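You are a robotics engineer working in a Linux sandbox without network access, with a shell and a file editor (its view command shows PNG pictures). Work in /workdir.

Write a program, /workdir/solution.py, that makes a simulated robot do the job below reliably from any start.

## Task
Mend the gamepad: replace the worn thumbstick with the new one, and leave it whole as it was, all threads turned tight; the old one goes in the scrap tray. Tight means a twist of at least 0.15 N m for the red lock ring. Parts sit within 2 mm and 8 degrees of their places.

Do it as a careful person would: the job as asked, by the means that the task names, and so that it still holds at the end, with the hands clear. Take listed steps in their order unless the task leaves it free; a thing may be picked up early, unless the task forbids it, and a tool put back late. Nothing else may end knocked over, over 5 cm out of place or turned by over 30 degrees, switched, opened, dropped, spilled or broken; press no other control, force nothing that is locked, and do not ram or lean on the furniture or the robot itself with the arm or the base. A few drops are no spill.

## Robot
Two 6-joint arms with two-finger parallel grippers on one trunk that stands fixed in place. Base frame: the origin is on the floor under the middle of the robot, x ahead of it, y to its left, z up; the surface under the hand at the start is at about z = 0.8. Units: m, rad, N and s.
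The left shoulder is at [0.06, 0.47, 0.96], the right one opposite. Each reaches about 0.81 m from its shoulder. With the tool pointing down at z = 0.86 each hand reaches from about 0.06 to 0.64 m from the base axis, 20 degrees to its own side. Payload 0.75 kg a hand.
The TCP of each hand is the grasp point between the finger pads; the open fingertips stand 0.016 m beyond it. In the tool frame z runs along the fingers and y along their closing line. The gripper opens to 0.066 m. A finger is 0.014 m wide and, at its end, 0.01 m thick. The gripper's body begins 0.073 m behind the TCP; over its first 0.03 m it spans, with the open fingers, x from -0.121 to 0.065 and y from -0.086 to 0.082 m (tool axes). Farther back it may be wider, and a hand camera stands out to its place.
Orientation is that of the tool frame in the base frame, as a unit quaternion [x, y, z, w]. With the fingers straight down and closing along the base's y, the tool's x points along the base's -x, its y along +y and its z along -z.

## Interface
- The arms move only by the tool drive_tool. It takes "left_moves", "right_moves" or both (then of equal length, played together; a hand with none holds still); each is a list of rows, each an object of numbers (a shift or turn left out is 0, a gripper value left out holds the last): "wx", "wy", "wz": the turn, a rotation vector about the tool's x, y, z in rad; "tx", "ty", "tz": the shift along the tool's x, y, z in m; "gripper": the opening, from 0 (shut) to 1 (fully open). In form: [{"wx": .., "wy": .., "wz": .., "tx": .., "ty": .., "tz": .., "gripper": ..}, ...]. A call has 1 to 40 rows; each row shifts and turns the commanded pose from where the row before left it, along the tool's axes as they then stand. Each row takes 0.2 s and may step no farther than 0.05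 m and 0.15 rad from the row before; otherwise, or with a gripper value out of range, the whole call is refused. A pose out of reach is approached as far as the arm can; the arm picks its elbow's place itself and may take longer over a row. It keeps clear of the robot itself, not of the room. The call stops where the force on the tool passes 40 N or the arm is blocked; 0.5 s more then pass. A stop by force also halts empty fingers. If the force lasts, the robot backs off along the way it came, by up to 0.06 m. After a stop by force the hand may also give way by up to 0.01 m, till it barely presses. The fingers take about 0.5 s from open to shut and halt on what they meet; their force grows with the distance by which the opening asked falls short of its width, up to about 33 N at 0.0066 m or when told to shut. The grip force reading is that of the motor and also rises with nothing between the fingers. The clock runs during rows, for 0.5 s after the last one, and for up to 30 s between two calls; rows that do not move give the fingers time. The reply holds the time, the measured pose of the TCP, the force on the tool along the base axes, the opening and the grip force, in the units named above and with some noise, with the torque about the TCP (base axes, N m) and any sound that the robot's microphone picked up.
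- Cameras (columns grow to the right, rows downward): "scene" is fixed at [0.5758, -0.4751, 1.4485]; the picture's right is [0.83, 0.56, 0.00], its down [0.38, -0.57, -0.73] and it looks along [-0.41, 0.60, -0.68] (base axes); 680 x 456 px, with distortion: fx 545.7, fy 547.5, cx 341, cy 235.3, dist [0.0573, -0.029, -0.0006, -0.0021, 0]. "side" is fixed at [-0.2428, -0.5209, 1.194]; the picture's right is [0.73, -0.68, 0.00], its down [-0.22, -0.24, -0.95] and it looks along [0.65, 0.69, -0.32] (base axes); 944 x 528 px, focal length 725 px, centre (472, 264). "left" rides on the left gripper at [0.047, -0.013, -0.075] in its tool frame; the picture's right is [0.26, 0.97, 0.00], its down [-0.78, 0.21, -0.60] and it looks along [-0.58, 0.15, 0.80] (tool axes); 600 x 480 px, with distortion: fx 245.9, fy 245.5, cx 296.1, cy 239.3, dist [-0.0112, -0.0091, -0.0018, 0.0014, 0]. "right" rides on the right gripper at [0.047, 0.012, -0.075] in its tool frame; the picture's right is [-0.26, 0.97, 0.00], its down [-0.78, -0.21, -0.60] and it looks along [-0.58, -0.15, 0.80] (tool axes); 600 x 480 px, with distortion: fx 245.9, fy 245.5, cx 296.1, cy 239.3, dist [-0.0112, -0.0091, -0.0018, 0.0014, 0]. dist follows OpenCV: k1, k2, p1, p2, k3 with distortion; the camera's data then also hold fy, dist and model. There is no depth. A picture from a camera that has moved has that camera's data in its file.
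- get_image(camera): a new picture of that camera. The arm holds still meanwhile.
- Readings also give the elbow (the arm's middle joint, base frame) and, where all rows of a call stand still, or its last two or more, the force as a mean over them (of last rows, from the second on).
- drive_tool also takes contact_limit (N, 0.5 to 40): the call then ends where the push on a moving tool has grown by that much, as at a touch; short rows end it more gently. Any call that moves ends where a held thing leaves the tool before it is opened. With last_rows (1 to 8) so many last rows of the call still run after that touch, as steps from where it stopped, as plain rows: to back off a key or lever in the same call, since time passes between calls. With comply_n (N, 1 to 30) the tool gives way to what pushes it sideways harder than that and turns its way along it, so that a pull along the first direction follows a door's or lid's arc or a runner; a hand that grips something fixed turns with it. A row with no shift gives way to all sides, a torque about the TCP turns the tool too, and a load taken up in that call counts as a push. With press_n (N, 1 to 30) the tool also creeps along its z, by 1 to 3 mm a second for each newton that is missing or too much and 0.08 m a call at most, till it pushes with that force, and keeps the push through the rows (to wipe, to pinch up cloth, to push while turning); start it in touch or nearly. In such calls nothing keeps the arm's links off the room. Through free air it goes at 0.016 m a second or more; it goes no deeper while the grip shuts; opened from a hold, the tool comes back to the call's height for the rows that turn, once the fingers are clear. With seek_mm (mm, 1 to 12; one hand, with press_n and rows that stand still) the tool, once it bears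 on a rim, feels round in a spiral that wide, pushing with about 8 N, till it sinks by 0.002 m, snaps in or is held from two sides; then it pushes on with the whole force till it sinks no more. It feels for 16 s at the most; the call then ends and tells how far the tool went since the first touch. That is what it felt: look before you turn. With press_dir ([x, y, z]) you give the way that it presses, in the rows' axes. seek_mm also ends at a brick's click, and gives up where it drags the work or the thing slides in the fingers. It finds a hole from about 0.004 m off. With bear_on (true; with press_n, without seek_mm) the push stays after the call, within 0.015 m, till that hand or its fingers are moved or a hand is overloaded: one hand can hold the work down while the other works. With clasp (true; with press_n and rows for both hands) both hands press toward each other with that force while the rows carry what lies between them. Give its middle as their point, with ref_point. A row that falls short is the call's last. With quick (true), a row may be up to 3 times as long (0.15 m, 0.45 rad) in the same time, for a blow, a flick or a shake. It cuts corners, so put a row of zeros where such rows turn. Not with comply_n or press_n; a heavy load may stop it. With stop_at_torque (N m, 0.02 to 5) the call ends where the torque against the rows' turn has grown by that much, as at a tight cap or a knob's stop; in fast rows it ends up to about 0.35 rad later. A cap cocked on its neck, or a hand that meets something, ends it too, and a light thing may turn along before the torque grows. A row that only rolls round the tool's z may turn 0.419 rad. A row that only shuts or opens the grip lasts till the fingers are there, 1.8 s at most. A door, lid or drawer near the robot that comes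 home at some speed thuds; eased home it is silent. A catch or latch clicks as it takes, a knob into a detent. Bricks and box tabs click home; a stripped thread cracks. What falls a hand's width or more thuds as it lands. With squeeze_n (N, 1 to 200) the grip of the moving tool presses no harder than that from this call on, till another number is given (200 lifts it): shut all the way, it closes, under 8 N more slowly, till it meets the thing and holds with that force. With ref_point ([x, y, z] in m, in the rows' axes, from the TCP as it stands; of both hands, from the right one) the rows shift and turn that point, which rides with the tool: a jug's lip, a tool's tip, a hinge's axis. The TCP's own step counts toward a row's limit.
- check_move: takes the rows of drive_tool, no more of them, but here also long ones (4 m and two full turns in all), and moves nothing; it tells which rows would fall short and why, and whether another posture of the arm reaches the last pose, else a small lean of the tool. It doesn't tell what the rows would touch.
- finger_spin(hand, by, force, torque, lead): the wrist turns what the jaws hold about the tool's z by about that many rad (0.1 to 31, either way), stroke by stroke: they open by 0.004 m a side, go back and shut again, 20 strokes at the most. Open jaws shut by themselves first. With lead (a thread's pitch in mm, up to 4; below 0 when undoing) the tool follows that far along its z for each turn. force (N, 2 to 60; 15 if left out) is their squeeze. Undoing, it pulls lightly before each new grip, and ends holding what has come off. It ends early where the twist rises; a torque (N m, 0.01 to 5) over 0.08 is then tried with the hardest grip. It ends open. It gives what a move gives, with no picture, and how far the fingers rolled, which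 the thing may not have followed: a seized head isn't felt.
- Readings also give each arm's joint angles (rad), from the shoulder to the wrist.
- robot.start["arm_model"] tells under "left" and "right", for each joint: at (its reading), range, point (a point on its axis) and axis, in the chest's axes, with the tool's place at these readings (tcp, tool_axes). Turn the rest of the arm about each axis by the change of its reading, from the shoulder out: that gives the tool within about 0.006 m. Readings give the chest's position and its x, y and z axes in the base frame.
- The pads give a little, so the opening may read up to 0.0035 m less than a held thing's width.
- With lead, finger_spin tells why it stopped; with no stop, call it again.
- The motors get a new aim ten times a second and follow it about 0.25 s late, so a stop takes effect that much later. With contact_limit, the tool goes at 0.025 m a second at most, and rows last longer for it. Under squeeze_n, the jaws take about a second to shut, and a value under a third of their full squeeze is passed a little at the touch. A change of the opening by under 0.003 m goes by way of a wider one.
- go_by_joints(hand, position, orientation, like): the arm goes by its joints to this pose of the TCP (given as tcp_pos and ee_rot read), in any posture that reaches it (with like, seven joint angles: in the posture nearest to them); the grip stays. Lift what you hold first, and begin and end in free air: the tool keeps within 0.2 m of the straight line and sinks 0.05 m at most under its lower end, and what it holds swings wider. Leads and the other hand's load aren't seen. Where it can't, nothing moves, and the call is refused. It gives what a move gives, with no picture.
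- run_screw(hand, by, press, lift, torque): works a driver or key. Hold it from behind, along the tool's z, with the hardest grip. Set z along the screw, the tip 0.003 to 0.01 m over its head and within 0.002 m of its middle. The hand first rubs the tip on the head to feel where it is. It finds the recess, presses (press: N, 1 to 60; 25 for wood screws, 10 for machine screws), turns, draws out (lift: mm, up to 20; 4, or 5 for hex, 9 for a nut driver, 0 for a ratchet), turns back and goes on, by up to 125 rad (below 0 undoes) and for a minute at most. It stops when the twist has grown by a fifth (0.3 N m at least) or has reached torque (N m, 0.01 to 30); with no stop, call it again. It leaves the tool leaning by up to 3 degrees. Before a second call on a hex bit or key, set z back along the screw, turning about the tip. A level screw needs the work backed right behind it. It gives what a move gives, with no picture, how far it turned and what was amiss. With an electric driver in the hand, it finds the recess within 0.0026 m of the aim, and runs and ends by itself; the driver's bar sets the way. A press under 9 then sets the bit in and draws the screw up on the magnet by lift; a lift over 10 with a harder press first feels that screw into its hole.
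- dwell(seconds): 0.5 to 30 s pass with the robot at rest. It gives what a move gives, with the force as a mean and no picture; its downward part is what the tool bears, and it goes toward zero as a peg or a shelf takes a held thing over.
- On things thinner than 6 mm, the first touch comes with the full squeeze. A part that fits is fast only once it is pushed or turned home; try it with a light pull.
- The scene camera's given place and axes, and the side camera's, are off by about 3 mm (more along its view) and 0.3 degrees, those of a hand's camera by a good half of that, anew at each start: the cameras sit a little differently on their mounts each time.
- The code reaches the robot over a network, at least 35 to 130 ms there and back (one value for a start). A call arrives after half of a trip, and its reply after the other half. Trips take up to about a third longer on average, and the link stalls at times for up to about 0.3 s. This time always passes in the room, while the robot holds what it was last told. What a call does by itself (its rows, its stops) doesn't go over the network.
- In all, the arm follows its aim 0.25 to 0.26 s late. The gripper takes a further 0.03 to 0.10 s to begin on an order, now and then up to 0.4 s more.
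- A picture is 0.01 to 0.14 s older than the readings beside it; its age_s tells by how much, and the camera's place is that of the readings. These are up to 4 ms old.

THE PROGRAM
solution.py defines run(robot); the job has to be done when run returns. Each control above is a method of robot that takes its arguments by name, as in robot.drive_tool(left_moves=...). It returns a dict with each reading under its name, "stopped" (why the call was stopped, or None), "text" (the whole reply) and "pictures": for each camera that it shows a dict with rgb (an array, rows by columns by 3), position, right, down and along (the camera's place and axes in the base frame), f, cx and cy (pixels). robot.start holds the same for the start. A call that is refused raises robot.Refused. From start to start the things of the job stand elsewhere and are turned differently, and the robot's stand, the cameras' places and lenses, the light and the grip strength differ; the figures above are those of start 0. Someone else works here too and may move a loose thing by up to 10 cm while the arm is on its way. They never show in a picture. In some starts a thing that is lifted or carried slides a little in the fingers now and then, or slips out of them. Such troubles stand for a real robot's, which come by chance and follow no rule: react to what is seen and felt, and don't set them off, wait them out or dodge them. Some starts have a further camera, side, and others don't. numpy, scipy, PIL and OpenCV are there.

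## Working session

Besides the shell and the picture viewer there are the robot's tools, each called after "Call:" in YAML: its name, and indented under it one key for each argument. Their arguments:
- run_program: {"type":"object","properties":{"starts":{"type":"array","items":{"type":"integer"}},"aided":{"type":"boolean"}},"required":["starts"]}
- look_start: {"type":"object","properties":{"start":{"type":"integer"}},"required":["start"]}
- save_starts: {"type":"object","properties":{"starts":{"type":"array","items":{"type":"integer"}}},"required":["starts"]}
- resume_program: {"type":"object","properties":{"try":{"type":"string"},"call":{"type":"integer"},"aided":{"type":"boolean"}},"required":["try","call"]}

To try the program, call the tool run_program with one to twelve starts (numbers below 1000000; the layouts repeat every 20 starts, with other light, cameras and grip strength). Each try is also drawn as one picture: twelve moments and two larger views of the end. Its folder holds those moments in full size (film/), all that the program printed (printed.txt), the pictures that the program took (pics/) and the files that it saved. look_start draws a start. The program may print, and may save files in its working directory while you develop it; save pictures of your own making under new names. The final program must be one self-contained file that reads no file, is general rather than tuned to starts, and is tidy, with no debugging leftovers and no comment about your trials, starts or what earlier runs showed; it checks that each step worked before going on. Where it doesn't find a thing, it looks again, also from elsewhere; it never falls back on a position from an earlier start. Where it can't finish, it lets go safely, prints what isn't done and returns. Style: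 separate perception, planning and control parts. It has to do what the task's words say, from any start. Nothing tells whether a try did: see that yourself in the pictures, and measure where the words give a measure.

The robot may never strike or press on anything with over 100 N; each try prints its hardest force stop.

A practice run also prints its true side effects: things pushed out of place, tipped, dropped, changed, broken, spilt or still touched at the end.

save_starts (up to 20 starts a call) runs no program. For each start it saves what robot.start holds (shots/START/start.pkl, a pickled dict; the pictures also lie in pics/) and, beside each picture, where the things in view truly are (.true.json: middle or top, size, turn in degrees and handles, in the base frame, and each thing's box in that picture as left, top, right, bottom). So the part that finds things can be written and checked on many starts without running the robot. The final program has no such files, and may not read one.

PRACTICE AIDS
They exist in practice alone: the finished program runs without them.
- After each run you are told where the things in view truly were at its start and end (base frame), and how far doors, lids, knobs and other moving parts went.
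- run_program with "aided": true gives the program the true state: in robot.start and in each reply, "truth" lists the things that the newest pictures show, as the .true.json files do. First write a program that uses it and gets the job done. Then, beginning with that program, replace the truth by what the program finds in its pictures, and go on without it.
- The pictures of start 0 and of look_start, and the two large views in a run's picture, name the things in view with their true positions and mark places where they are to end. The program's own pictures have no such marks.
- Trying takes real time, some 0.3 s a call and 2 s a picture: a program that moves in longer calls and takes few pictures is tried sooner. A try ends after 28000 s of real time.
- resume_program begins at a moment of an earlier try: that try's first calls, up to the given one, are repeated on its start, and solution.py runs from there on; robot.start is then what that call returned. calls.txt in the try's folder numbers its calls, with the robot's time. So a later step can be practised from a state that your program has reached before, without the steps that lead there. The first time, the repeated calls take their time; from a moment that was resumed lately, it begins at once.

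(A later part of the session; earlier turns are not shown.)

```bash
cd /workdir; cat src/c_perception.py
```

```text
# ======================================================================================
# Perception
# ======================================================================================

Edges = namedtuple("Edges", "points pixels normals steps weights")
Fit = namedtuple("Fit", "pose quality count")
CLEAR_FIT = 0.45          # the share of an outline that must be found for a fit to count


class View:
    """An undistorted picture and its camera's pose. Bodies are (solids, pose) pairs."""

    def __init__(self, picture, pose, gains=1.0):
        self.focal = np.array([picture["f"], picture.get("fy", picture["f"])], float)
        self.centre = np.array([picture["cx"], picture["cy"]], float)
        self.size = np.array(picture["rgb"].shape[1::-1])
        lens = np.diag(np.r_[self.focal, 1])
        lens[:2, 2] = self.centre
        maps = cv2.initUndistortRectifyMap(lens, np.array(picture.get("dist", np.zeros(5)), float), None, lens,
                                           tuple(map(int, self.size)), cv2.CV_32FC1)
        self.rgb = cv2.remap(np.ascontiguousarray(picture["rgb"]), *maps, cv2.INTER_CUBIC, borderMode=cv2.BORDER_REPLICATE)
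        source = np.dstack(maps)
        self.valid = ((source > 2) & (source < self.size - 3)).all(-1).astype(np.uint8)
        self.clear = self.valid.copy()
        self.pose, self.fingers = pose, []
        self.develop(gains)

    def develop(self, gains):
        self.gains, self.image = gains, tone(self.rgb * np.float32(gains))
        self.soft = cv2.GaussianBlur(self.image, (0, 0), 1.5)

    def balance(self):
        """Evens out exposure and colour cast, so that the table about the gamepad gets the colour WOOD."""
        points = lattice(np.arange(-110, 200, 4), np.arange(-280, 300, 4), [0]).reshape(-1, 3)
        colours = self.sample(self.rgb, self.pixels(points[self.shows(points)]))
        tones = tone(colours)
        woody = colours[(tones[:, 0] > 90) & (tones[:, 2] > 10) & (abs(tones[:, 1] - 0.4 * tones[:, 2]) < 0.8 * tones[:, 2])]
        if len(woody) > 150:
            self.develop(np.array(WOOD) / np.median(woody, 0))

    def add_fingers(self, bodies):
        """Takes note of the fingers, given in the camera's frame, that hide part of the picture."""
        self.fingers = bodies
        self.clear = self.valid & ~self.silhouette([(solids, self.pose @ pose) for solids, pose in bodies], 3)

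    def project(self, local):
        return local[..., :2] / np.maximum(local[..., 2:], 1.0) * self.focal + self.centre

    def pixels(self, points):
        return self.project(place(inv(self.pose), points))

    def rays(self, pixels):
        return np.concatenate([(pixels - self.centre) / self.focal, np.ones(pixels.shape[:-1] + (1,))], -1)

    @staticmethod
    def sample(layer, pixels):
        """A layer's values at any array of pixels; zero outside the picture."""
        flat = np.clip(pixels, -9999, 9999).astype(np.float32).reshape(-1, 2)
        rows = np.pad(flat, ((0, -len(flat) % 1024), (0, 0))).reshape(-1, 1024, 2)
        values = cv2.remap(layer, rows, None, cv2.INTER_LINEAR).reshape((-1,) + layer.shape[2:])
        return values[:len(flat)].reshape(pixels.shape[:-1] + layer.shape[2:])

    def shows(self, points):
        return self.sample(self.clear, self.pixels(points)) > 0

    def silhouette(self, bodies, margin=0):
        mask = np.zeros_like(self.valid)
        for solids, pose in bodies:
            for solid in solids:
                local = place(inv(self.pose) @ pose, solid.points)
                if (local[:, 2] > 5).sum() > 2:
                    hull = cv2.convexHull(self.project(local[local[:, 2] > 5]).round().astype(np.int32))
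                    cv2.fillConvexPoly(mask, hull, 1)
        return cv2.dilate(mask, np.ones((2 * margin + 1,) * 2, np.uint8))

    def cast(self, bodies, pixels, ground, fingers=()):
        """For each pixel the depth, the colour and the running number of the nearest solid."""
        rays = self.rays(pixels)
        depth, label = np.full(len(rays), np.inf), np.full(len(rays), -1)
        colour = np.tile(tone(ground), (len(rays), 1))
        local = [(solids, inv(self.pose) @ pose) for solids, pose in bodies] + list(fingers)
        for number, (solid, pose) in enumerate((solid, pose) for solids, pose in local for solid in solids):
            corners = self.project(place(pose, solid.points))
            near = np.flatnonzero(((pixels >= corners.min(0)) & (pixels <= corners.max(0))).all(1))
            if len(near):
                met = solid.depth(-pose[:3, 3] @ pose[:3, :3], rays[near] @ pose[:3, :3])
                front = met < depth[near]
                depth[near[front]], label[near[front]], colour[near[front]] = met[front], number, solid.colour
        return depth, colour, label


def outline(view, solids, pose, others, ground):
    """Points on the visible outlines of the solids, with the step in colour expected across each."""
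    seen_as, found = inv(view.pose) @ pose, []
    for number, solid in enumerate(solids):
        for loop, outward in solid.loops if solid.weight else ():
            local = place(seen_as, loop)
            if local[:, 2].min() < 5:
                continue
            corners = view.project(local)
            start = cv2.convexHull(corners.astype(np.float32), returnPoints=False)[:, 0]
            end = np.roll(start, -1)
            sides = corners[end] - corners[start]
            run = np.r_[0, np.cumsum(norm(sides, axis=1) + 1e-9)]
            count = int(np.clip(run[-1] / 3, 8, 1000))
            side, share = np.divmod(np.interp((np.arange(count) + 0.5) * run[-1] / count, run, np.arange(len(run))), 1)
            side = side.astype(int)
            first, last = start[side], end[side]
            share = share * local[first, 2] / (share * local[first, 2] + (1 - share) * local[last, 2])
            points = loop[first] + share[:, None] * (loop[last] - loop[first])
            normals = outward * sides[side, ::-1] * (1, -1) / np.diff(run)[side, None]
            found.append(np.c_[points, normals, np.full(count, number), np.full(count, solid.weight)])
    found = np.vstack(found) if found else np.zeros((0, 7))
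    local = place(seen_as, found[:, :3])
    pixels, normals, count = view.project(local), found[:, 3:5], len(found)
    if not count:
        return Edges(*np.zeros((5, 0, 3)))
    depth, colour, label = view.cast([(solids, pose), *others],
                                     np.vstack([pixels - 0.7 * normals, pixels + 1.5 * normals]), ground, view.fingers)
    steps = colour[count:] - colour[:count]
    keep = (label[:count] == found[:, 5]) & (depth[count:] > local[:, 2] - 3) & (norm(np.nan_to_num(steps), axis=1) > 40)
    keep &= view.sample(view.valid, pixels) > 0
    return Edges(found[keep, :3], pixels[keep], normals[keep], steps[keep], found[keep, 6])


def match(view, edges, reach):
    """Where the picture has each expected edge, within reach pixels, and how clear it is there."""
    offsets = np.arange(-reach - 1, reach + 1.01, 0.5)
    across = edges.pixels[:, None] + offsets[:, None] * edges.normals[:, None]
    along = 0.7 * edges.normals[:, None, ::-1] * (1, -1)
    contrast = norm(edges.steps, axis=1, keepdims=True)
    colours = (view.sample(view.image, across + along) + view.sample(view.image, across - along)) / 2
    profile = (colours * edges.steps[:, None]).sum(-1) / contrast ** 2
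    slope = (profile[:, 3:] + profile[:, 2:-1] - profile[:, 1:-2] - profile[:, :-3]) / 2
    before, here, after, at = slope[:, :-2], slope[:, 1:-1], slope[:, 2:], offsets[2:-3] + 0.25
    score = (np.minimum(here, 0.5) * np.exp(-0.5 * (at / reach) ** 2) + 0.01 * here) * (here >= np.maximum(before, after))
    best = np.arange(len(score)), score.argmax(1)
    bend = np.minimum(before[best] - 2 * here[best] + after[best], -1e-6)
    offset = at[best[1]] + 0.5 * np.clip(0.5 * (before[best] - after[best]) / bend, -0.5, 0.5)
    clarity = np.clip((here[best] - 0.05) / 0.1, 0, 1) * (score[best] > 0)
    return edges.pixels + offset[:, None] * edges.normals, clarity


def fit(views, solids, pose, spread, others=(), pivot=None, reach=6, ground=WOOD):
    """Moves a thing until its outlines lie on the edges in the views.

    spread holds how far it is likely to shift along and to turn about the axes of pivot. The
    result is the pose as the last view sees it; the other cameras may be off by a millimetre.
    """
    pivot = pose if pivot is None else pivot
    stiffness = 1 / np.r_[spread, np.ones(3 * len(views) - 3), np.full(3, 1e-3)] ** 2
    state = np.zeros(len(stiffness))

    def moved(number):
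        return frame(state[6 + 3 * number:9 + 3 * number]) @ pivot @ twist(state) @ inv(pivot) @ pose

    for width in (reach, (reach + 2) / 2, (reach + 6) / 4, 2, 2):
        found = [(n, view, outline(view, solids, moved(n), others, ground)) for n, view in enumerate(views)]
        found = [(n, view, edges, *match(view, edges, width)) for n, view, edges in found if len(edges.points) > 5]
        if not found:
            return Fit(pose, 0.0, 0)
        for round_ in range(5):
            hessian, pull, hits = np.diag(stiffness), -stiffness * state, []
            for n, view, edges, targets, clarity in found:
                local = place(inv(view.pose) @ moved(n), edges.points)
                miss = ((targets - view.project(local)) * edges.normals).sum(1)
                gain = edges.normals * view.focal / local[:, 2:]
                gain = np.c_[gain, -(gain * local[:, :2]).sum(1) / local[:, 2]] @ view.pose[:3, :3].T
                lever = place(frame(-state[:3]) @ twist(state) @ inv(pivot) @ pose, edges.points)
                slopes = np.zeros((len(miss), len(state)))
                slopes[:, :3], slopes[:, 6 + 3 * n:9 + 3 * n] = gain @ pivot[:3, :3], gain
                slopes[:, 3:6] = np.cross(lever, slopes[:, :3])
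                weights = clarity * edges.weights / (1 + (miss / max(0.5, 0.6 * width / (1 + round_))) ** 2)
                hessian += (slopes.T * weights) @ slopes
                pull += (slopes.T * weights) @ miss
                hits.append(clarity * (abs(miss) < 1))
            state += np.linalg.solve(hessian, pull)
    hits = np.concatenate(hits)
    return Fit(moved(len(views) - 1), hits.mean(), len(hits))


def settle_fit(views, solids, pose, spread, others=(), pivot=None, reach=8, ground=WOOD):
    """A rough fit followed by a close one."""
    rough = fit(views, solids, pose, spread, others, pivot, reach, ground)
    return fit(views, solids, rough.pose, spread, others, pivot, 3, ground)


def likeness(image, colour):
    """How much each pixel looks like a colour, from 0 to 1; strong colours may be paler or deeper."""
    wanted = tone(colour)
    strength = norm(wanted[1:])
    if strength < 20:
        return np.exp(-0.5 * (((image[..., 0] - wanted[0]) / 70) ** 2 + (norm(image[..., 1:], axis=-1) / 35) ** 2))
    along = image[..., 1:] @ wanted[1:] / strength
    aside = image[..., 1:] @ (wanted[2], -wanted[1]) / strength
    return np.clip(along / strength / 0.4 - 0.7, 0, 1) * np.exp(-0.5 * (np.arctan2(aside, along) / 0.3) ** 2)


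def spots(views, cue, grid, count):
    """The places in an x, y, z grid where the views agree best on a patch of a cue's colour."""
    total, seen = np.zeros(grid.shape[:3]), np.zeros(grid.shape[:3])
    for view in views:
        pixels = view.pixels(grid)
        total += view.sample(np.float32(likeness(view.soft, cue.colour) * view.clear), pixels)
        seen += view.sample(view.clear, pixels)
    size = cue.radius / norm(grid[1, 0, 0] - grid[0, 0, 0])
    mean = total / (seen + 0.5)
    score = ndimage.gaussian_filter(mean, (size / 2, size / 2, 0)) - ndimage.gaussian_filter(mean, (size * 1.5, size * 1.5, 0))
    peaks = (score == ndimage.maximum_filter(score, (int(2 * size), int(2 * size), 99))) & (score > 0.03)
    return grid[peaks][np.argsort(-score[peaks])[:count]]


def resemblance(view, solids, pose, shifts, others, ground):
    """The correlation between the picture and the thing, for each shift of its pose."""
    corners = view.pixels(place(pose, np.vstack([solid.points for solid in solids])))
    low, high = corners.min(0), corners.max(0)
    pixels = (low + (high - low) * lattice(*[np.linspace(-0.1, 1.1, 16)] * 2)).reshape(-1, 2)
    depth, colour, label = view.cast([(solids, pose), *others], pixels, ground)
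    own = (label >= 0) & (label < len(solids))
    if own.sum() < 20:
        return np.zeros(len(shifts))
    apart, nearest = ndimage.distance_transform_edt(~own.reshape(16, 16), return_indices=True)
    keep = (apart.ravel() <= 2) & np.isfinite(colour[:, 0])
    points = place(view.pose, view.rays(pixels) * depth.reshape(16, 16)[tuple(nearest)].reshape(-1, 1))
    pixels = view.pixels(points[keep] + shifts[:, None])
    weight = view.sample(view.clear, pixels)[..., None].astype(np.float32)
    telling = np.sqrt(colour[keep].std(0) + 1)
    pair = [(layer - (layer * weight).sum(1, keepdims=True) / (weight.sum(1, keepdims=True) + 1e-6)) * weight * telling
            for layer in (view.sample(view.soft, pixels), colour[keep][None])]
    scale = np.sqrt((pair[0] ** 2).sum((1, 2)) * (pair[1] ** 2).sum((1, 2))) + 1e-6
    return (pair[0] * pair[1]).sum((1, 2)) / scale * np.minimum(1, weight.mean((1, 2)) / 0.7)


def search(views, thing, spot, stances, span, others=(), ground=WOOD):
    """The score and the pose of the thing's best match within span of a spot, first coarsely, then finely."""
    step, origin = min(9.0, span[0] / 2, thing.cue.radius / 2.5), frame(-thing.cue.mark)
    for finer in (1.0, 0.5, 0.5):
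        shifts = lattice(*[step * np.arange(-(reach // step), reach // step + 1) for reach in span]).reshape(-1, 3)
        found = []
        for stance in stances:
            pose = frame(spot) @ stance @ origin
            scores = np.mean([resemblance(view, thing.solids, pose, shifts, others, ground) for view in views], 0)
            scores -= place(pose, thing.points)[:, 2].min() + shifts[:, 2] < min(0, spot[2]) - 5
            found.append((scores.max(), spot + shifts[scores.argmax()], stance))
        score, spot, stance = max(found, key=lambda item: item[0])
        stances = turn(Z, np.arange(-12, 13, 4) * DEG) @ stance if len(thing.cue.stances) > 1 else [stance]
        span, step = np.minimum(span, 3.01 * finer * step), finer * step
    return score, frame(spot) @ stance @ origin


def best_views(views, point, radius, count):
    """Up to count views that show most of a ball about a point, the sharpest last."""
    around = point + radius * lattice(*[(-1, 0, 1)] * 3).reshape(-1, 3)
    return sorted((view for view in views if view.shows(around).mean() > 0.75),
                  key=lambda view: view.focal[0] / norm(view.pose[:3, 3] - point))[-count:]


def find(views, thing, centre, reach, others=(), ground=WOOD):
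    """Looks for a thing within reach of a point of the table; returns its pose, or None."""
    cue = thing.cue
    wide = reach + 3 * cue.radius
    grid = lattice(*[np.arange(c - wide, c + wide, cue.radius / 4) for c in centre[:2]], cue.levels)
    spread = (4, 4, 3, 0.15, 0.15, 0.3) if len(cue.levels) > 1 else (6, 6, 0.3, 0.002, 0.002, 0.3)
    best, least = None, 1.1
    for spot in spots(views, cue, grid, 4):
        showing = best_views(views, spot, cue.radius, 4)
        if showing and abs(spot[:2] - centre[:2]).max() < reach + cue.radius and least < 1.25:
            score, pose = search(showing, thing, spot, cue.stances, cue.span, others, ground)
            found = settle_fit(showing, thing.solids, pose, spread, others, frame(place(pose, thing.middle)), 4 + cue.radius / 5, ground)
            trace("note", "find", thing.name, score, found.quality, found.pose)
            if score + found.quality > least:
                best, least = found.pose, score + found.quality
    return best


def refit(view, thing, spread, pivot, others, ground=WOOD):
    """Follows a thing that is still about where it was; it may have tipped about the pivot's y."""
    found = settle_fit([view], thing.solids, thing.pose, spread, others, pivot, ground=ground)
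    if found.quality < CLEAR_FIT + 0.1:
        tipped = pivot @ turn(Y, spread[4] * np.arange(-4, 5)) @ inv(pivot) @ thing.pose
        pose = search([view], thing, place(thing.pose, thing.cue.mark), frame(rotation=tipped[:, :3, :3]), (9, 9, 6), others, ground)[1]
        found = max(found, settle_fit([view], thing.solids, pose, spread, others, pivot, ground=ground), key=lambda one: one.quality)
    trace("note", "  fit", thing.name, found.quality, found.count, found.pose, untwist(inv(thing.pose) @ found.pose) * np.repeat([1, 57.3], 3))
    return found.pose if found.quality > CLEAR_FIT and found.count > 25 else None


def bare_table(views, floor):
    """Which points of the table some view shows as bare wood."""
    bare = np.zeros(floor.shape[:2], bool)
    for view in views:
        wood = np.uint8((norm(view.soft[..., 1:] - tone(WOOD)[1:], axis=-1) < 13) & (view.soft[..., 0] > 110))
        bare |= view.sample(cv2.morphologyEx(wood, cv2.MORPH_OPEN, np.ones((5, 5), np.uint8)) * view.clear, view.pixels(floor)) > 0
    return bare
```

```bash
cd /workdir; cat src/d_planning.py src/e_control.py
```

```text
# ======================================================================================
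# Planning
# ======================================================================================

JOINTS = [0, 1, 3, 4, 5, 6]       # the readings of the joints that move
FULL_OPENING = 66.3
DOWN = turn(Y, np.pi)             # the tool with its fingers straight down
FINGERTIP = np.array([3.5, 0.0, 16.0])
TIP_HEIGHT = 2.8                  # of the fingertips over the foot of the ring or the cover
LINK_MASSES = np.array([0, 0.5, 1.0, 0.3, 0.5, 0.6, 0.3])   # rough shares, at the joints and the tool


def skin(boxes, spacing):
    """Points all over the faces of boxes given as (x0, x1, y0, y1, z0, z1)."""
    points = []
    for limits in np.reshape(boxes, (-1, 3, 2)):
        grid = lattice(*[np.linspace(low, high, int((high - low) / spacing) + 2) for low, high in limits])
        points.append(grid[((grid == limits[:, 0]) | (grid == limits[:, 1])).any(-1)])
    return np.vstack(points)


PALM = skin([(-36, 36, -76, 76, -102, -72), (-112, -30, -25, 25, -138, -85),
             (30, 65, -28, 28, -95, -68), (-35, 35, -35, 35, -215, -100)], 18)
FINGER = np.vstack([skin([(-2, 9, 0, 4, 11, 16), (-5, 11, 0, 7, 3, 11), (-8, 13, 0, 11, -6, 3)], 5),
                    skin([(-12, 16, 0, 16, -16, -6), (-18, 19, 0, 22, -28, -16), (-27, 33, 0, 25, -72, -28)], 12)])


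def hand_points(opening):
    finger = FINGER + (0, opening / 2, 0)
    return np.vstack([PALM, finger, finger * (1, -1, 1)])


class Linkage:
    """An arm's ideal chain, as the motors read it, and a calibration of where it truly is."""

    # Likely sizes of the errors: the base's pose, the joints' zeros, their sag, the tool's place.
    ERRORS = np.r_[8, 8, 4, 0.002, 0.002, 0.01, [0.03] * 3, [0.06] * 3, 1e-6, 2e-5, 3e-5, 1e-4, 1e-4, 1e-6, 2, 2, 2]

    def __init__(self, start, side):
        model = start["arm_model"][side]
        at, point = np.array(model["at"])[JOINTS], 1e3 * np.array(model["point"])[JOINTS]
        self.root = from_axes(start["chest position"], start["chest axes"]) @ frame(point[1])
        self.limits = np.array(model["range"])[JOINTS]
        self.sense = np.sign(model["axis"][0][2])
        self.upper = (point[2] - point[1]) @ (turn(Z, self.sense * at[0]) @ turn(Y, at[1]))[:3, :3]
        self.fore, self.hand = norm(point[4] - point[2]), norm(1e3 * np.array(model["tcp"]) - point[4])
        self.start_pose = self.root @ frame(-point[1]) @ from_axes(model["tcp"], model["tool_axes"])
        self.base, self.errors = np.eye(4), np.zeros(len(self.ERRORS))

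    def links(self, q):
        """The frames of the six joints and of the tool, in the robot's base frame."""
        steps = (turn(Z, self.sense * q[..., 0]), turn(Y, q[..., 1]), frame(self.upper) @ turn(Y, q[..., 2]),
                 frame(self.fore * UP) @ turn(Z, self.sense * q[..., 3]), turn(Y, q[..., 4]),
                 turn(Z, self.sense * q[..., 5]), frame(self.hand * UP))
        frames = [self.root]
        for step in steps:
            frames.append(frames[-1] @ step)
        return np.stack(frames[1:], -3)

    def axes(self, links):
        return np.stack([links[..., j, :3, Y] if j in (1, 2, 4) else self.sense * links[..., j, :3, Z] for j in range(6)], -2)

    def jacobian(self, q):
        links = self.links(q)
        axes = self.axes(links)
        return np.vstack([np.cross(axes, links[6, :3, 3] - links[:6, :3, 3]).T, axes.T])

    def read_pose(self, q):
        return self.links(q)[..., 6, :, :]

    def read_joints(self, pose, q):
        """Coarsely read joint angles, sharpened with the pose that was read beside them."""
        own, weights = self.read_pose(q), np.repeat([6e-3, 1.0], 3)
        miss = np.r_[pose[:3, 3] - own[:3, 3], untwist(pose @ inv(own))[3:]] * weights
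        slopes = self.jacobian(q) * weights[:, None]
        return q + np.linalg.solve(slopes.T @ slopes + 0.05 * np.eye(6), slopes.T @ miss)

    def slack(self, q):
        """How far the true joints lie from their readings: a fixed part and sag under the weight."""
        links = self.links(q)
        levers = links[..., None, :, :3, 3] - links[..., :6, None, :3, 3]
        moments = (levers * np.triu(np.tile(LINK_MASSES, (6, 1)))[..., None]).sum(-2)
        return self.errors[6:12] + self.errors[12:18] * (self.axes(links) * np.cross(UP, moments)).sum(-1)

    def true_links(self, q):
        links = twist(self.errors) @ self.base @ self.links(q + self.slack(q))
        links[..., 6, :, :] = links[..., 6, :, :] @ frame(self.errors[18:])
        return links

    def pose(self, q):
        """Where the tool truly is in the world."""
        return self.true_links(q)[..., 6, :, :]

    def solve(self, pose):
        """The readings at which the tool has a world pose, with the elbow up and the wrist unflipped."""
        local = inv(twist(self.errors) @ self.base @ self.root) @ pose @ frame(-self.errors[18:])
        wrist = place(local, -self.hand * UP)
        upper, crook = norm(self.upper), np.arctan2(self.upper[0], self.upper[2])
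        bend = np.arccos(np.clip(((wrist ** 2).sum(-1) - upper ** 2 - self.fore ** 2) / (2 * upper * self.fore), -1, 1))
        swing = np.arctan2(wrist[..., 1], wrist[..., 0])
        pitch = np.arctan2(norm(wrist[..., :2], axis=-1), wrist[..., 2]) - crook \
            - np.arctan2(self.fore * np.sin(bend), upper + self.fore * np.cos(bend))
        rest = turn(Y, -pitch - bend - crook) @ turn(Z, -swing) @ local
        q = np.stack([self.sense * swing, pitch, bend + crook, self.sense * np.arctan2(rest[..., 1, 2], rest[..., 0, 2]),
                      slant(rest), self.sense * np.arctan2(rest[..., 2, 1], -rest[..., 2, 0])], -1)
        return q - self.slack(q - self.slack(q - self.errors[6:12]))

    def strain(self, pose):
        """How awkward the arm's posture is at a pose; infinite where it is out of reach."""
        q = self.solve(pose)
        margin = np.minimum(q - self.limits[:, 0], self.limits[:, 1] - q).min(-1)
        bend = q[..., 2] + self.errors[8] - np.arctan2(self.upper[0], self.upper[2])
        cost = 2 * np.maximum(0, 0.6 - bend) + np.maximum(0, 0.5 - q[..., 4]) + np.maximum(0, 0.4 - margin) \
            + 0.2 * np.maximum(0, abs(q[..., 3]) - 1.2)
        return np.where((margin > 0.12) & (bend > 0.25) & (q[..., 4] > 0.25), cost, np.inf)

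    def surface(self, q, points):
        """World points on the hand, given in the tool frame, and along the underside of the forearm."""
        links = self.true_links(q)
        share = np.linspace(0, 1, 12)[:, None]
        forearm = links[..., 2, None, :3, 3] * (1 - share) + links[..., 4, None, :3, 3] * share - 40 * UP
        return np.concatenate([place(links[..., 6, :, :], points), forearm], -2)

    def calibrate(self, sightings):
        """Fits the errors to pairs of readings and tool poses seen against the gamepad."""
        q, seen = (np.array(column) for column in zip(*sightings))
        corners = box((-45, 45), (-75, 75), (15, 45))

        def misses(scaled):
            self.errors = scaled * self.ERRORS
            return np.r_[(place(self.pose(q) @ inv(seen), corners) - corners).ravel() / 0.8, scaled]

        return 0.8 * abs(misses(least_squares(misses, self.errors / self.ERRORS).x)[:-len(self.ERRORS)]).max()


def tool_poses(point, leans=(0, 12, 24, 36, 48, 60, 70)):
    """Tool poses at a point, leaning every way and turned every way about the fingers."""
    lean, way, spin = np.array([(lean * DEG, way, spin) for lean in leans
                                for way in circle(12 if lean else 1) for spin in circle(12)]).T
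    return frame(point) @ turn(Z, way) @ turn(Y, lean) @ turn(Z, spin - way) @ DOWN


def lean_of(pose):
    return np.pi - slant(pose)


Grips = namedtuple("Grips", "poses costs width")     # tool poses in a thing's own frame


def upright_grips(spins, width):
    return Grips(frame(TIP_HEIGHT * UP) @ turn(Z, np.array(spins)) @ DOWN @ frame(-FINGERTIP), np.zeros(len(spins)), width)


def stick_grips(by_cap):
    """Grips on two faces of a stick's body or on its cap, leaning about the closing line."""
    lean, spin = lattice(np.array([0, 15, -15, 30, -30, 45, -45, 55, -55]) * DEG, circle(4)).reshape(-1, 2).T
    level, beyond = (np.full(len(lean), 36.0), 8.0) if by_cap else (17 + 5 * abs(np.sin(lean)), 0.0)
    poses = frame(level[:, None] * UP) @ turn(Z, spin) @ turn(Y, lean) @ DOWN @ frame(beyond * UP - FINGERTIP)
    return Grips(poses, 0.5 * abs(lean), 19.5)


def tray_places(stick):
    """Poses of a stick just over the middle of the tray's floor, and their costs."""
    stances = tool_poses((0, 0, 0), (0, 20, 40, 55)) @ DOWN @ frame(-stick.middle)
    lowest = place(stances, stick.points)[..., 2].min(-1)
    return frame((TRAY_FLOOR + 5 - lowest)[:, None] * UP) @ stances, 0.5 * slant(stances)


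class Room:
    """What stands on the table, as heights over a grid, and the distance to it from any point."""

    STEP = 3.0
    LOW, HIGH = np.array([-270.0, -450.0, 0.0]), np.array([330.0, 420.0, 180.0])
    TALL, SHORT = 126.0, 42.0         # heights assumed for things whose shape is not known

    def __init__(self):
        self.axes = [np.arange(low, high, self.STEP) for low, high in zip(self.LOW, self.HIGH)]
        self.floor = lattice(*self.axes[:2], [0.0])[:, :, 0]
        self.unknown = np.full(self.floor.shape[:2], self.TALL)
        self.bare = np.zeros(self.unknown.shape, bool)
        self.furnish([])

    def cells(self, points):
        index = np.round((points - self.LOW) / self.STEP).astype(int)
        return tuple(np.clip(index[..., i], 0, len(axis) - 1) for i, axis in enumerate(self.axes))

    def heights(self, bodies):
        """The top of the bodies over each cell, found by looking down from far above."""
        tops, far = np.zeros(self.unknown.shape), 1e6
        for solids, pose in bodies:
            for solid in solids:
                rows, columns = self.cells(place(pose, solid.points))[:2]
                patch = np.s_[rows.min():rows.max() + 1, columns.min():columns.max() + 1]
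                rays = (self.floor[patch].reshape(-1, 3) / far - UP) @ pose[:3, :3]
                depth = solid.depth(place(inv(pose), far * UP), rays).reshape(tops[patch].shape)
                tops[patch] = np.maximum(tops[patch], far - depth)
        return tops

    def chart(self, bare, bodies, height):
        """Notes the bare table; whatever else is on it, besides the bodies, is given a height."""
        table = cv2.fillConvexPoly(np.zeros(bare.shape, np.uint8), cv2.convexHull(cv2.findNonZero(np.uint8(bare))), 1)
        known = ndimage.binary_dilation(self.heights(bodies) > 0, iterations=4)
        clutter = ndimage.binary_opening(ndimage.binary_erosion(table, iterations=5) & ~bare & ~known, np.ones((3, 3)))
        self.unknown = height * clutter
        self.bare = ndimage.binary_erosion(table, iterations=9) & ~clutter

    def furnish(self, bodies):
        self.tops = np.maximum(self.unknown, self.heights(bodies))
        self.field = self.STEP * ndimage.distance_transform_edt(self.axes[2] + self.STEP / 2 > self.tops[..., None])

    def distance(self, points):
        """The distance of points from the things on the table; the table itself is not counted."""
        return self.field[self.cells(points)] - self.STEP / 2 + np.maximum(0, points[..., 2] - self.HIGH[2])

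    def free_places(self, thing):
        """Poses in which a thing can rest on bare table, and costs that favour room near the gamepad."""
        space = self.STEP * ndimage.distance_transform_edt(self.bare & (self.tops == 0))
        poses = (frame(self.floor[::4, ::4][space[::4, ::4] > 20])[:, None] @ turn(Z, circle(8))).reshape(-1, 4, 4)
        gaps = space[self.cells(place(poses, np.vstack([thing.points[::5], thing.points[::9] / 2])))[:2]].min(-1)
        costs = norm(poses[:, :2, 3] - WELL, axis=1) / 150 + np.maximum(0, 30 - gaps) / 15
        return poses[gaps > 10], costs[gaps > 10]
# ======================================================================================
# Control
# ======================================================================================

JOINT_STIFFNESS = 1e3 * np.array([43, 265, 227, 10.4, 37, 10.4])    # N mm / rad
ROLL = np.eye(6)[5]
SQUEEZE = 30.0
BLADES = {side: finger_solids(side) for side in (1, -1)}


def as_rows(poses):
    """Rows for drive_tool that lead through the poses, each short enough to be accepted."""
    rows = []
    for here, there in zip(poses, poses[1:]):
        step = untwist(inv(here) @ there)
        count = int(max(norm(step[:3]) / 48, norm(step[3:]) / 0.147)) + 1
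        for k in range(count):
            part = untwist(inv(twist(step * k / count)) @ twist(step * (k + 1) / count))
            rows.append(dict(zip(("tx", "ty", "tz", "wx", "wy", "wz"), map(float, part * np.repeat([1e-3, 1], 3)))))
    return rows


def camera_pose(picture):
    return from_axes(picture["position"], [picture["right"], picture["down"], picture["along"]])


class Stopped(Trouble):
    """The robot ended a move early."""


class Arm:
    """Moves one arm in the world frame, making up for its soft and sticky joints."""

    def __init__(self, rig, side):
        start = rig.robot.start
        self.rig, self.side, self.linkage = rig, side, Linkage(start, side)
        self.read(start)
        self.command, self.goal = self.q, self.q            # the aim of the motors, and what it is meant to bring
        self.bias = np.array([0, -10, 2, 3, -2, 3]) * 1e-3  # how far the aim leads a joint at rest ...
        self.play = np.array([2.5, 12, 6, 1, 2, 2]) * 1e-3  # ... and how much more to get it going
        self.way = np.zeros(6)                              # the side of that play which the aim is on
        self.thing, self.held = None, np.eye(4)             # what the hand carries, and its pose in the hand
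        self.gains = 1.0
        self.given_mount = inv(self.linkage.start_pose) @ camera_pose(start["pictures"][side])
        self.mount = self.fit_mount(start["pictures"][side])

    # ---- readings and pictures

    def read(self, reply):
        pose = frame(1e3 * np.array(reply[self.side + "_tcp_pos"]), Rotation.from_quat(reply[self.side + "_ee_rot"]).as_matrix())
        self.q = self.linkage.read_joints(pose, np.array(reply[self.side + "_joint angles"])[JOINTS])
        self.opening = 1e3 * reply[self.side + "_opening"]

    @property
    def pose(self):
        return self.linkage.pose(self.q)

    def fingers(self):
        return [(solids, frame((0, side * self.opening / 2, 0))) for side, solids in BLADES.items()]

    def fit_mount(self, picture):
        """The camera's true place on the hand, found from the outlines of the fingers."""
        blades = [solid.shifted(pose[:3, 3]) for solids, pose in self.fingers() for solid in solids]
        found = fit([View(picture, self.given_mount)], blades, np.eye(4), (2, 2, 2, 0.003, 0.003, 0.003),
                    pivot=self.given_mount, reach=12)
        return inv(found.pose) @ self.given_mount

    def photograph(self):
        picture = self.rig.robot.get_image(camera=self.side)["pictures"][self.side]
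        self.q = self.linkage.read_joints(camera_pose(picture) @ inv(self.given_mount), self.q)
        view = View(picture, self.pose @ self.mount, self.gains)
        view.add_fingers([(solids, inv(self.mount) @ pose) for solids, pose in self.fingers()])
        trace("view", view, self)
        return view

    # ---- motion

    def follow(self, path, force=None, **options):
        """Leads the joints along a path. With a force, the tool is in touch at the end and pushes so."""
        path = np.array(path)
        if force is not None:
            path += np.linspace(0, 1, len(path) + 1)[1:, None] ** 2 * force * self.linkage.jacobian(path[-1])[2] / JOINT_STIFFNESS
        commands, before = [self.command], self.q if force is None else self.goal
        for q in path:
            self.way = np.clip(self.way + (q - before) / 1e-3, -1, 1)
            commands.append(q + self.bias + self.play * self.way)
            before = q
        self.command, self.goal = commands[-1], path[-1]
        rows = as_rows(self.linkage.read_pose(np.array(commands)))
        for first in range(0, len(rows), 40):
            stopped = self.rig.drive(self, rows[first:first + 40], **options)
            trace("move", self, force, stopped)
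            if stopped:
                self.command, self.goal, self.way = self.q, self.q, np.zeros(6)
                raise Stopped(stopped)
        if force is None:
            short = self.goal - self.q
            self.bias += 0.6 * short
            self.play = np.clip(self.play + 0.15 * np.clip(short, -0.004, 0.004) * self.way, 5e-4, 0.02)

    def line(self, pose, force=None, pace=12.0):
        """Moves straight to a pose, by pace mm a row; force is upward, in N."""
        here = self.pose
        step = untwist(inv(here) @ pose)
        count = int(max(norm(step[:3]) / pace, norm(step[3:]) / 0.12)) + 1
        path = self.linkage.solve(np.array([here @ twist(step * (k + 1) / count) for k in range(count)]))
        self.follow(np.unwrap(np.vstack([self.q, path]), axis=0)[1:], force)

    def miss(self, pose):
        """How far the fingertips are from where a pose puts them; height counts less."""
        return norm((place(self.pose, FINGERTIP) - place(pose, FINGERTIP)) * (1, 1, 0.6))

    def settle(self, pose, within=0.6, tries=5, pace=12.0):
        """Moves straight to a pose in free air and corrects until the tool is there."""
        for _ in range(tries):
            self.line(pose, pace=pace)
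            if self.miss(pose) < within:
                break

    def press(self, pose, force):
        """Comes down on something at a pose and raises the push step by step; ends early at a sound."""
        self.settle(raised(pose, 4))
        self.rig.heard = ""
        self.line(pose, force=-2, pace=2)
        for push in np.r_[np.arange(4, force, 4), force, force]:
            if not self.rig.heard:
                self.line(raised(pose, self.pose[2, 3] - pose[2, 3]), force=-push)

    def roll(self, angle, force=None, **options):
        """Turns the wrist alone; a positive angle is clockwise, seen from the wrist."""
        share = np.linspace(0, 1, int(abs(angle) / 0.14) + 2)[1:, None]
        self.follow(self.q + share * angle * self.linkage.sense * ROLL, force, **options)

    def wring(self, wanted):
        """Turns on in small steps until the wrist lags by what a twist (N m) takes; returns the twist."""
        for _ in range(12):
            self.follow([self.goal + 0.04 * self.linkage.sense * ROLL], force=0)
            felt = (self.goal - self.q) @ ROLL * self.linkage.sense * JOINT_STIFFNESS[5] / 1e3
            trace("note", "twist", felt)
            if felt > wanted:
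                break
        self.follow([self.q], force=0)
        return felt

    def set_opening(self, width):
        self.rig.drive(self, [{"gripper": float(np.clip(width / FULL_OPENING, 0, 1))}, {"tz": 0.0}], squeeze_n=SQUEEZE)
        trace("move", self, 0, "")

    def grip(self, width):
        self.set_opening(0)
        if abs(self.opening - width + 1) > 4:
            raise Trouble(f"the fingers shut to {self.opening:.0f} mm instead of {width:.0f}")

    def release(self):
        self.thing = None
        self.set_opening(self.opening + 13)

    # ---- clearance and travel

    def gaps(self, q, opening, load=np.zeros((0, 3))):
        """How near postures come to anything on the table or to the other arm, and to the table itself.

        The farther a point of the hand is from the fingertips, the more room it is allowed.
        """
        hand = hand_points(opening)
        points = self.linkage.surface(q, np.vstack([load, hand]))
        allowance = np.full(points.shape[-2], 10.0)
        allowance[:len(load) + len(hand)] = np.r_[np.zeros(len(load)), np.clip((FINGERTIP[2] - hand[:, 2]) / 6, 0, 10)]
        other = self.rig.other(self)
        apart = cKDTree(other.linkage.surface(other.q, hand_points(other.opening))).query(points, distance_upper_bound=45)[0]
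        return (np.minimum(self.rig.room.distance(points), apart - 4) - allowance).min(-1), (points[..., 2] - allowance).min(-1)

    def clearance(self, q):
        """The room left on a way with the load; the table counts as if low things stood all over it."""
        load = place(self.held, self.thing.points) if self.thing else np.zeros((0, 3))
        gap, height = self.gaps(q, self.opening, load)
        return min(gap.min(), height.min() - 30)

    def cheapest(self, options, costs, opening, least=0.0):
        """The cost and the number of the best option, each a row of poses that must be reachable and clear."""
        q = self.linkage.solve(options)
        strain = np.maximum(self.linkage.strain(options), self.linkage.strain(raised(options, 45)))
        costs = costs + (strain + 0.6 * lean_of(options) ** 2).sum(1) \
            + 0.05 * abs(np.diff(q, axis=1, prepend=np.tile(self.q, (len(q), 1, 1)))).max(-1).sum(1)
        order, best = np.argsort(costs), (np.inf, None)
        for chunk in np.array_split(order, len(order) // 50 + 1):
            if not len(chunk) or costs[chunk[0]] >= best[0]:
                break
            gap, height = self.gaps(q[chunk], opening)
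            totals = costs[chunk] + np.where((gap > least) & (height > 0), np.maximum(0, least + 10 - gap) / 8, np.inf).sum(1)
            best = min(best, (totals.min(), chunk[totals.argmin()]), key=lambda item: item[0])
        return best

    def choose(self, poses, costs, opening, least=0.0):
        number = self.cheapest(poses[:, None], costs, opening, least)[1]
        if number is None:
            raise Trouble(f"the {self.side} arm has no clear way to the place")
        return number

    def above(self, pose, least=30):
        """The lowest pose straight over a given one from which the arm can travel."""
        for height in np.arange(least, least + 61, 6.0):
            if self.clearance(self.linkage.solve(raised(pose, height))) > 14:
                break
        return raised(pose, height)

    def rise(self):
        self.line(self.above(self.pose, 0))

    def travel(self, pose):
        """Goes to a pose through free air by the joints, in an arc as high as it needs to be."""
        goal, routes = self.linkage.solve(pose), []
        count = int(max(abs(goal - self.q).max() / 0.125, norm(pose[:3, 3] - self.pose[:3, 3]) / (20 if self.thing else 35))) + 2
        share = np.linspace(0, 1, count + 1)[1:, None]
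        wanted = min(20, self.clearance(self.q), self.clearance(goal)) - 3
        for arc in (0, 0.03, 0.06, 0.1, 0.2, 0.35, 0.5):
            even = share if arc == 0 else (1 - np.cos(np.pi * share)) / 2
            path = self.q + even * (goal - self.q) - arc * np.sin(np.pi * share) * np.eye(6)[1]
            routes.append((self.clearance(path), path))
            if routes[-1][0] >= wanted:
                break
        self.follow(max(routes, key=lambda route: route[0])[1])

    def park(self):
        pose = self.linkage.base @ frame(self.linkage.root[:3, 3] * (1, 0.85, 1) + (180, 0, 90)) @ DOWN
        if norm(pose[:3, 3] - self.pose[:3, 3]) > 60:
            self.travel(pose)


class Rig:
    """Both arms, the room they work in, and what the microphone has picked up."""

    def __init__(self, robot):
        self.robot, self.room, self.heard = robot, Room(), ""
        self.left, self.right = self.arms = Arm(self, "left"), Arm(self, "right")

    def other(self, arm):
        return self.right if arm is self.left else self.left

    def drive(self, arm, rows, **options):
        """Plays rows with one arm; returns why they were stopped, if they were."""
        reply = self.robot.drive_tool(**{arm.side + "_moves": rows}, **options)
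        for each in self.arms:
            each.read(reply)
        self.heard += str(reply.get("heard") or "")
        return reply["stopped"]
```

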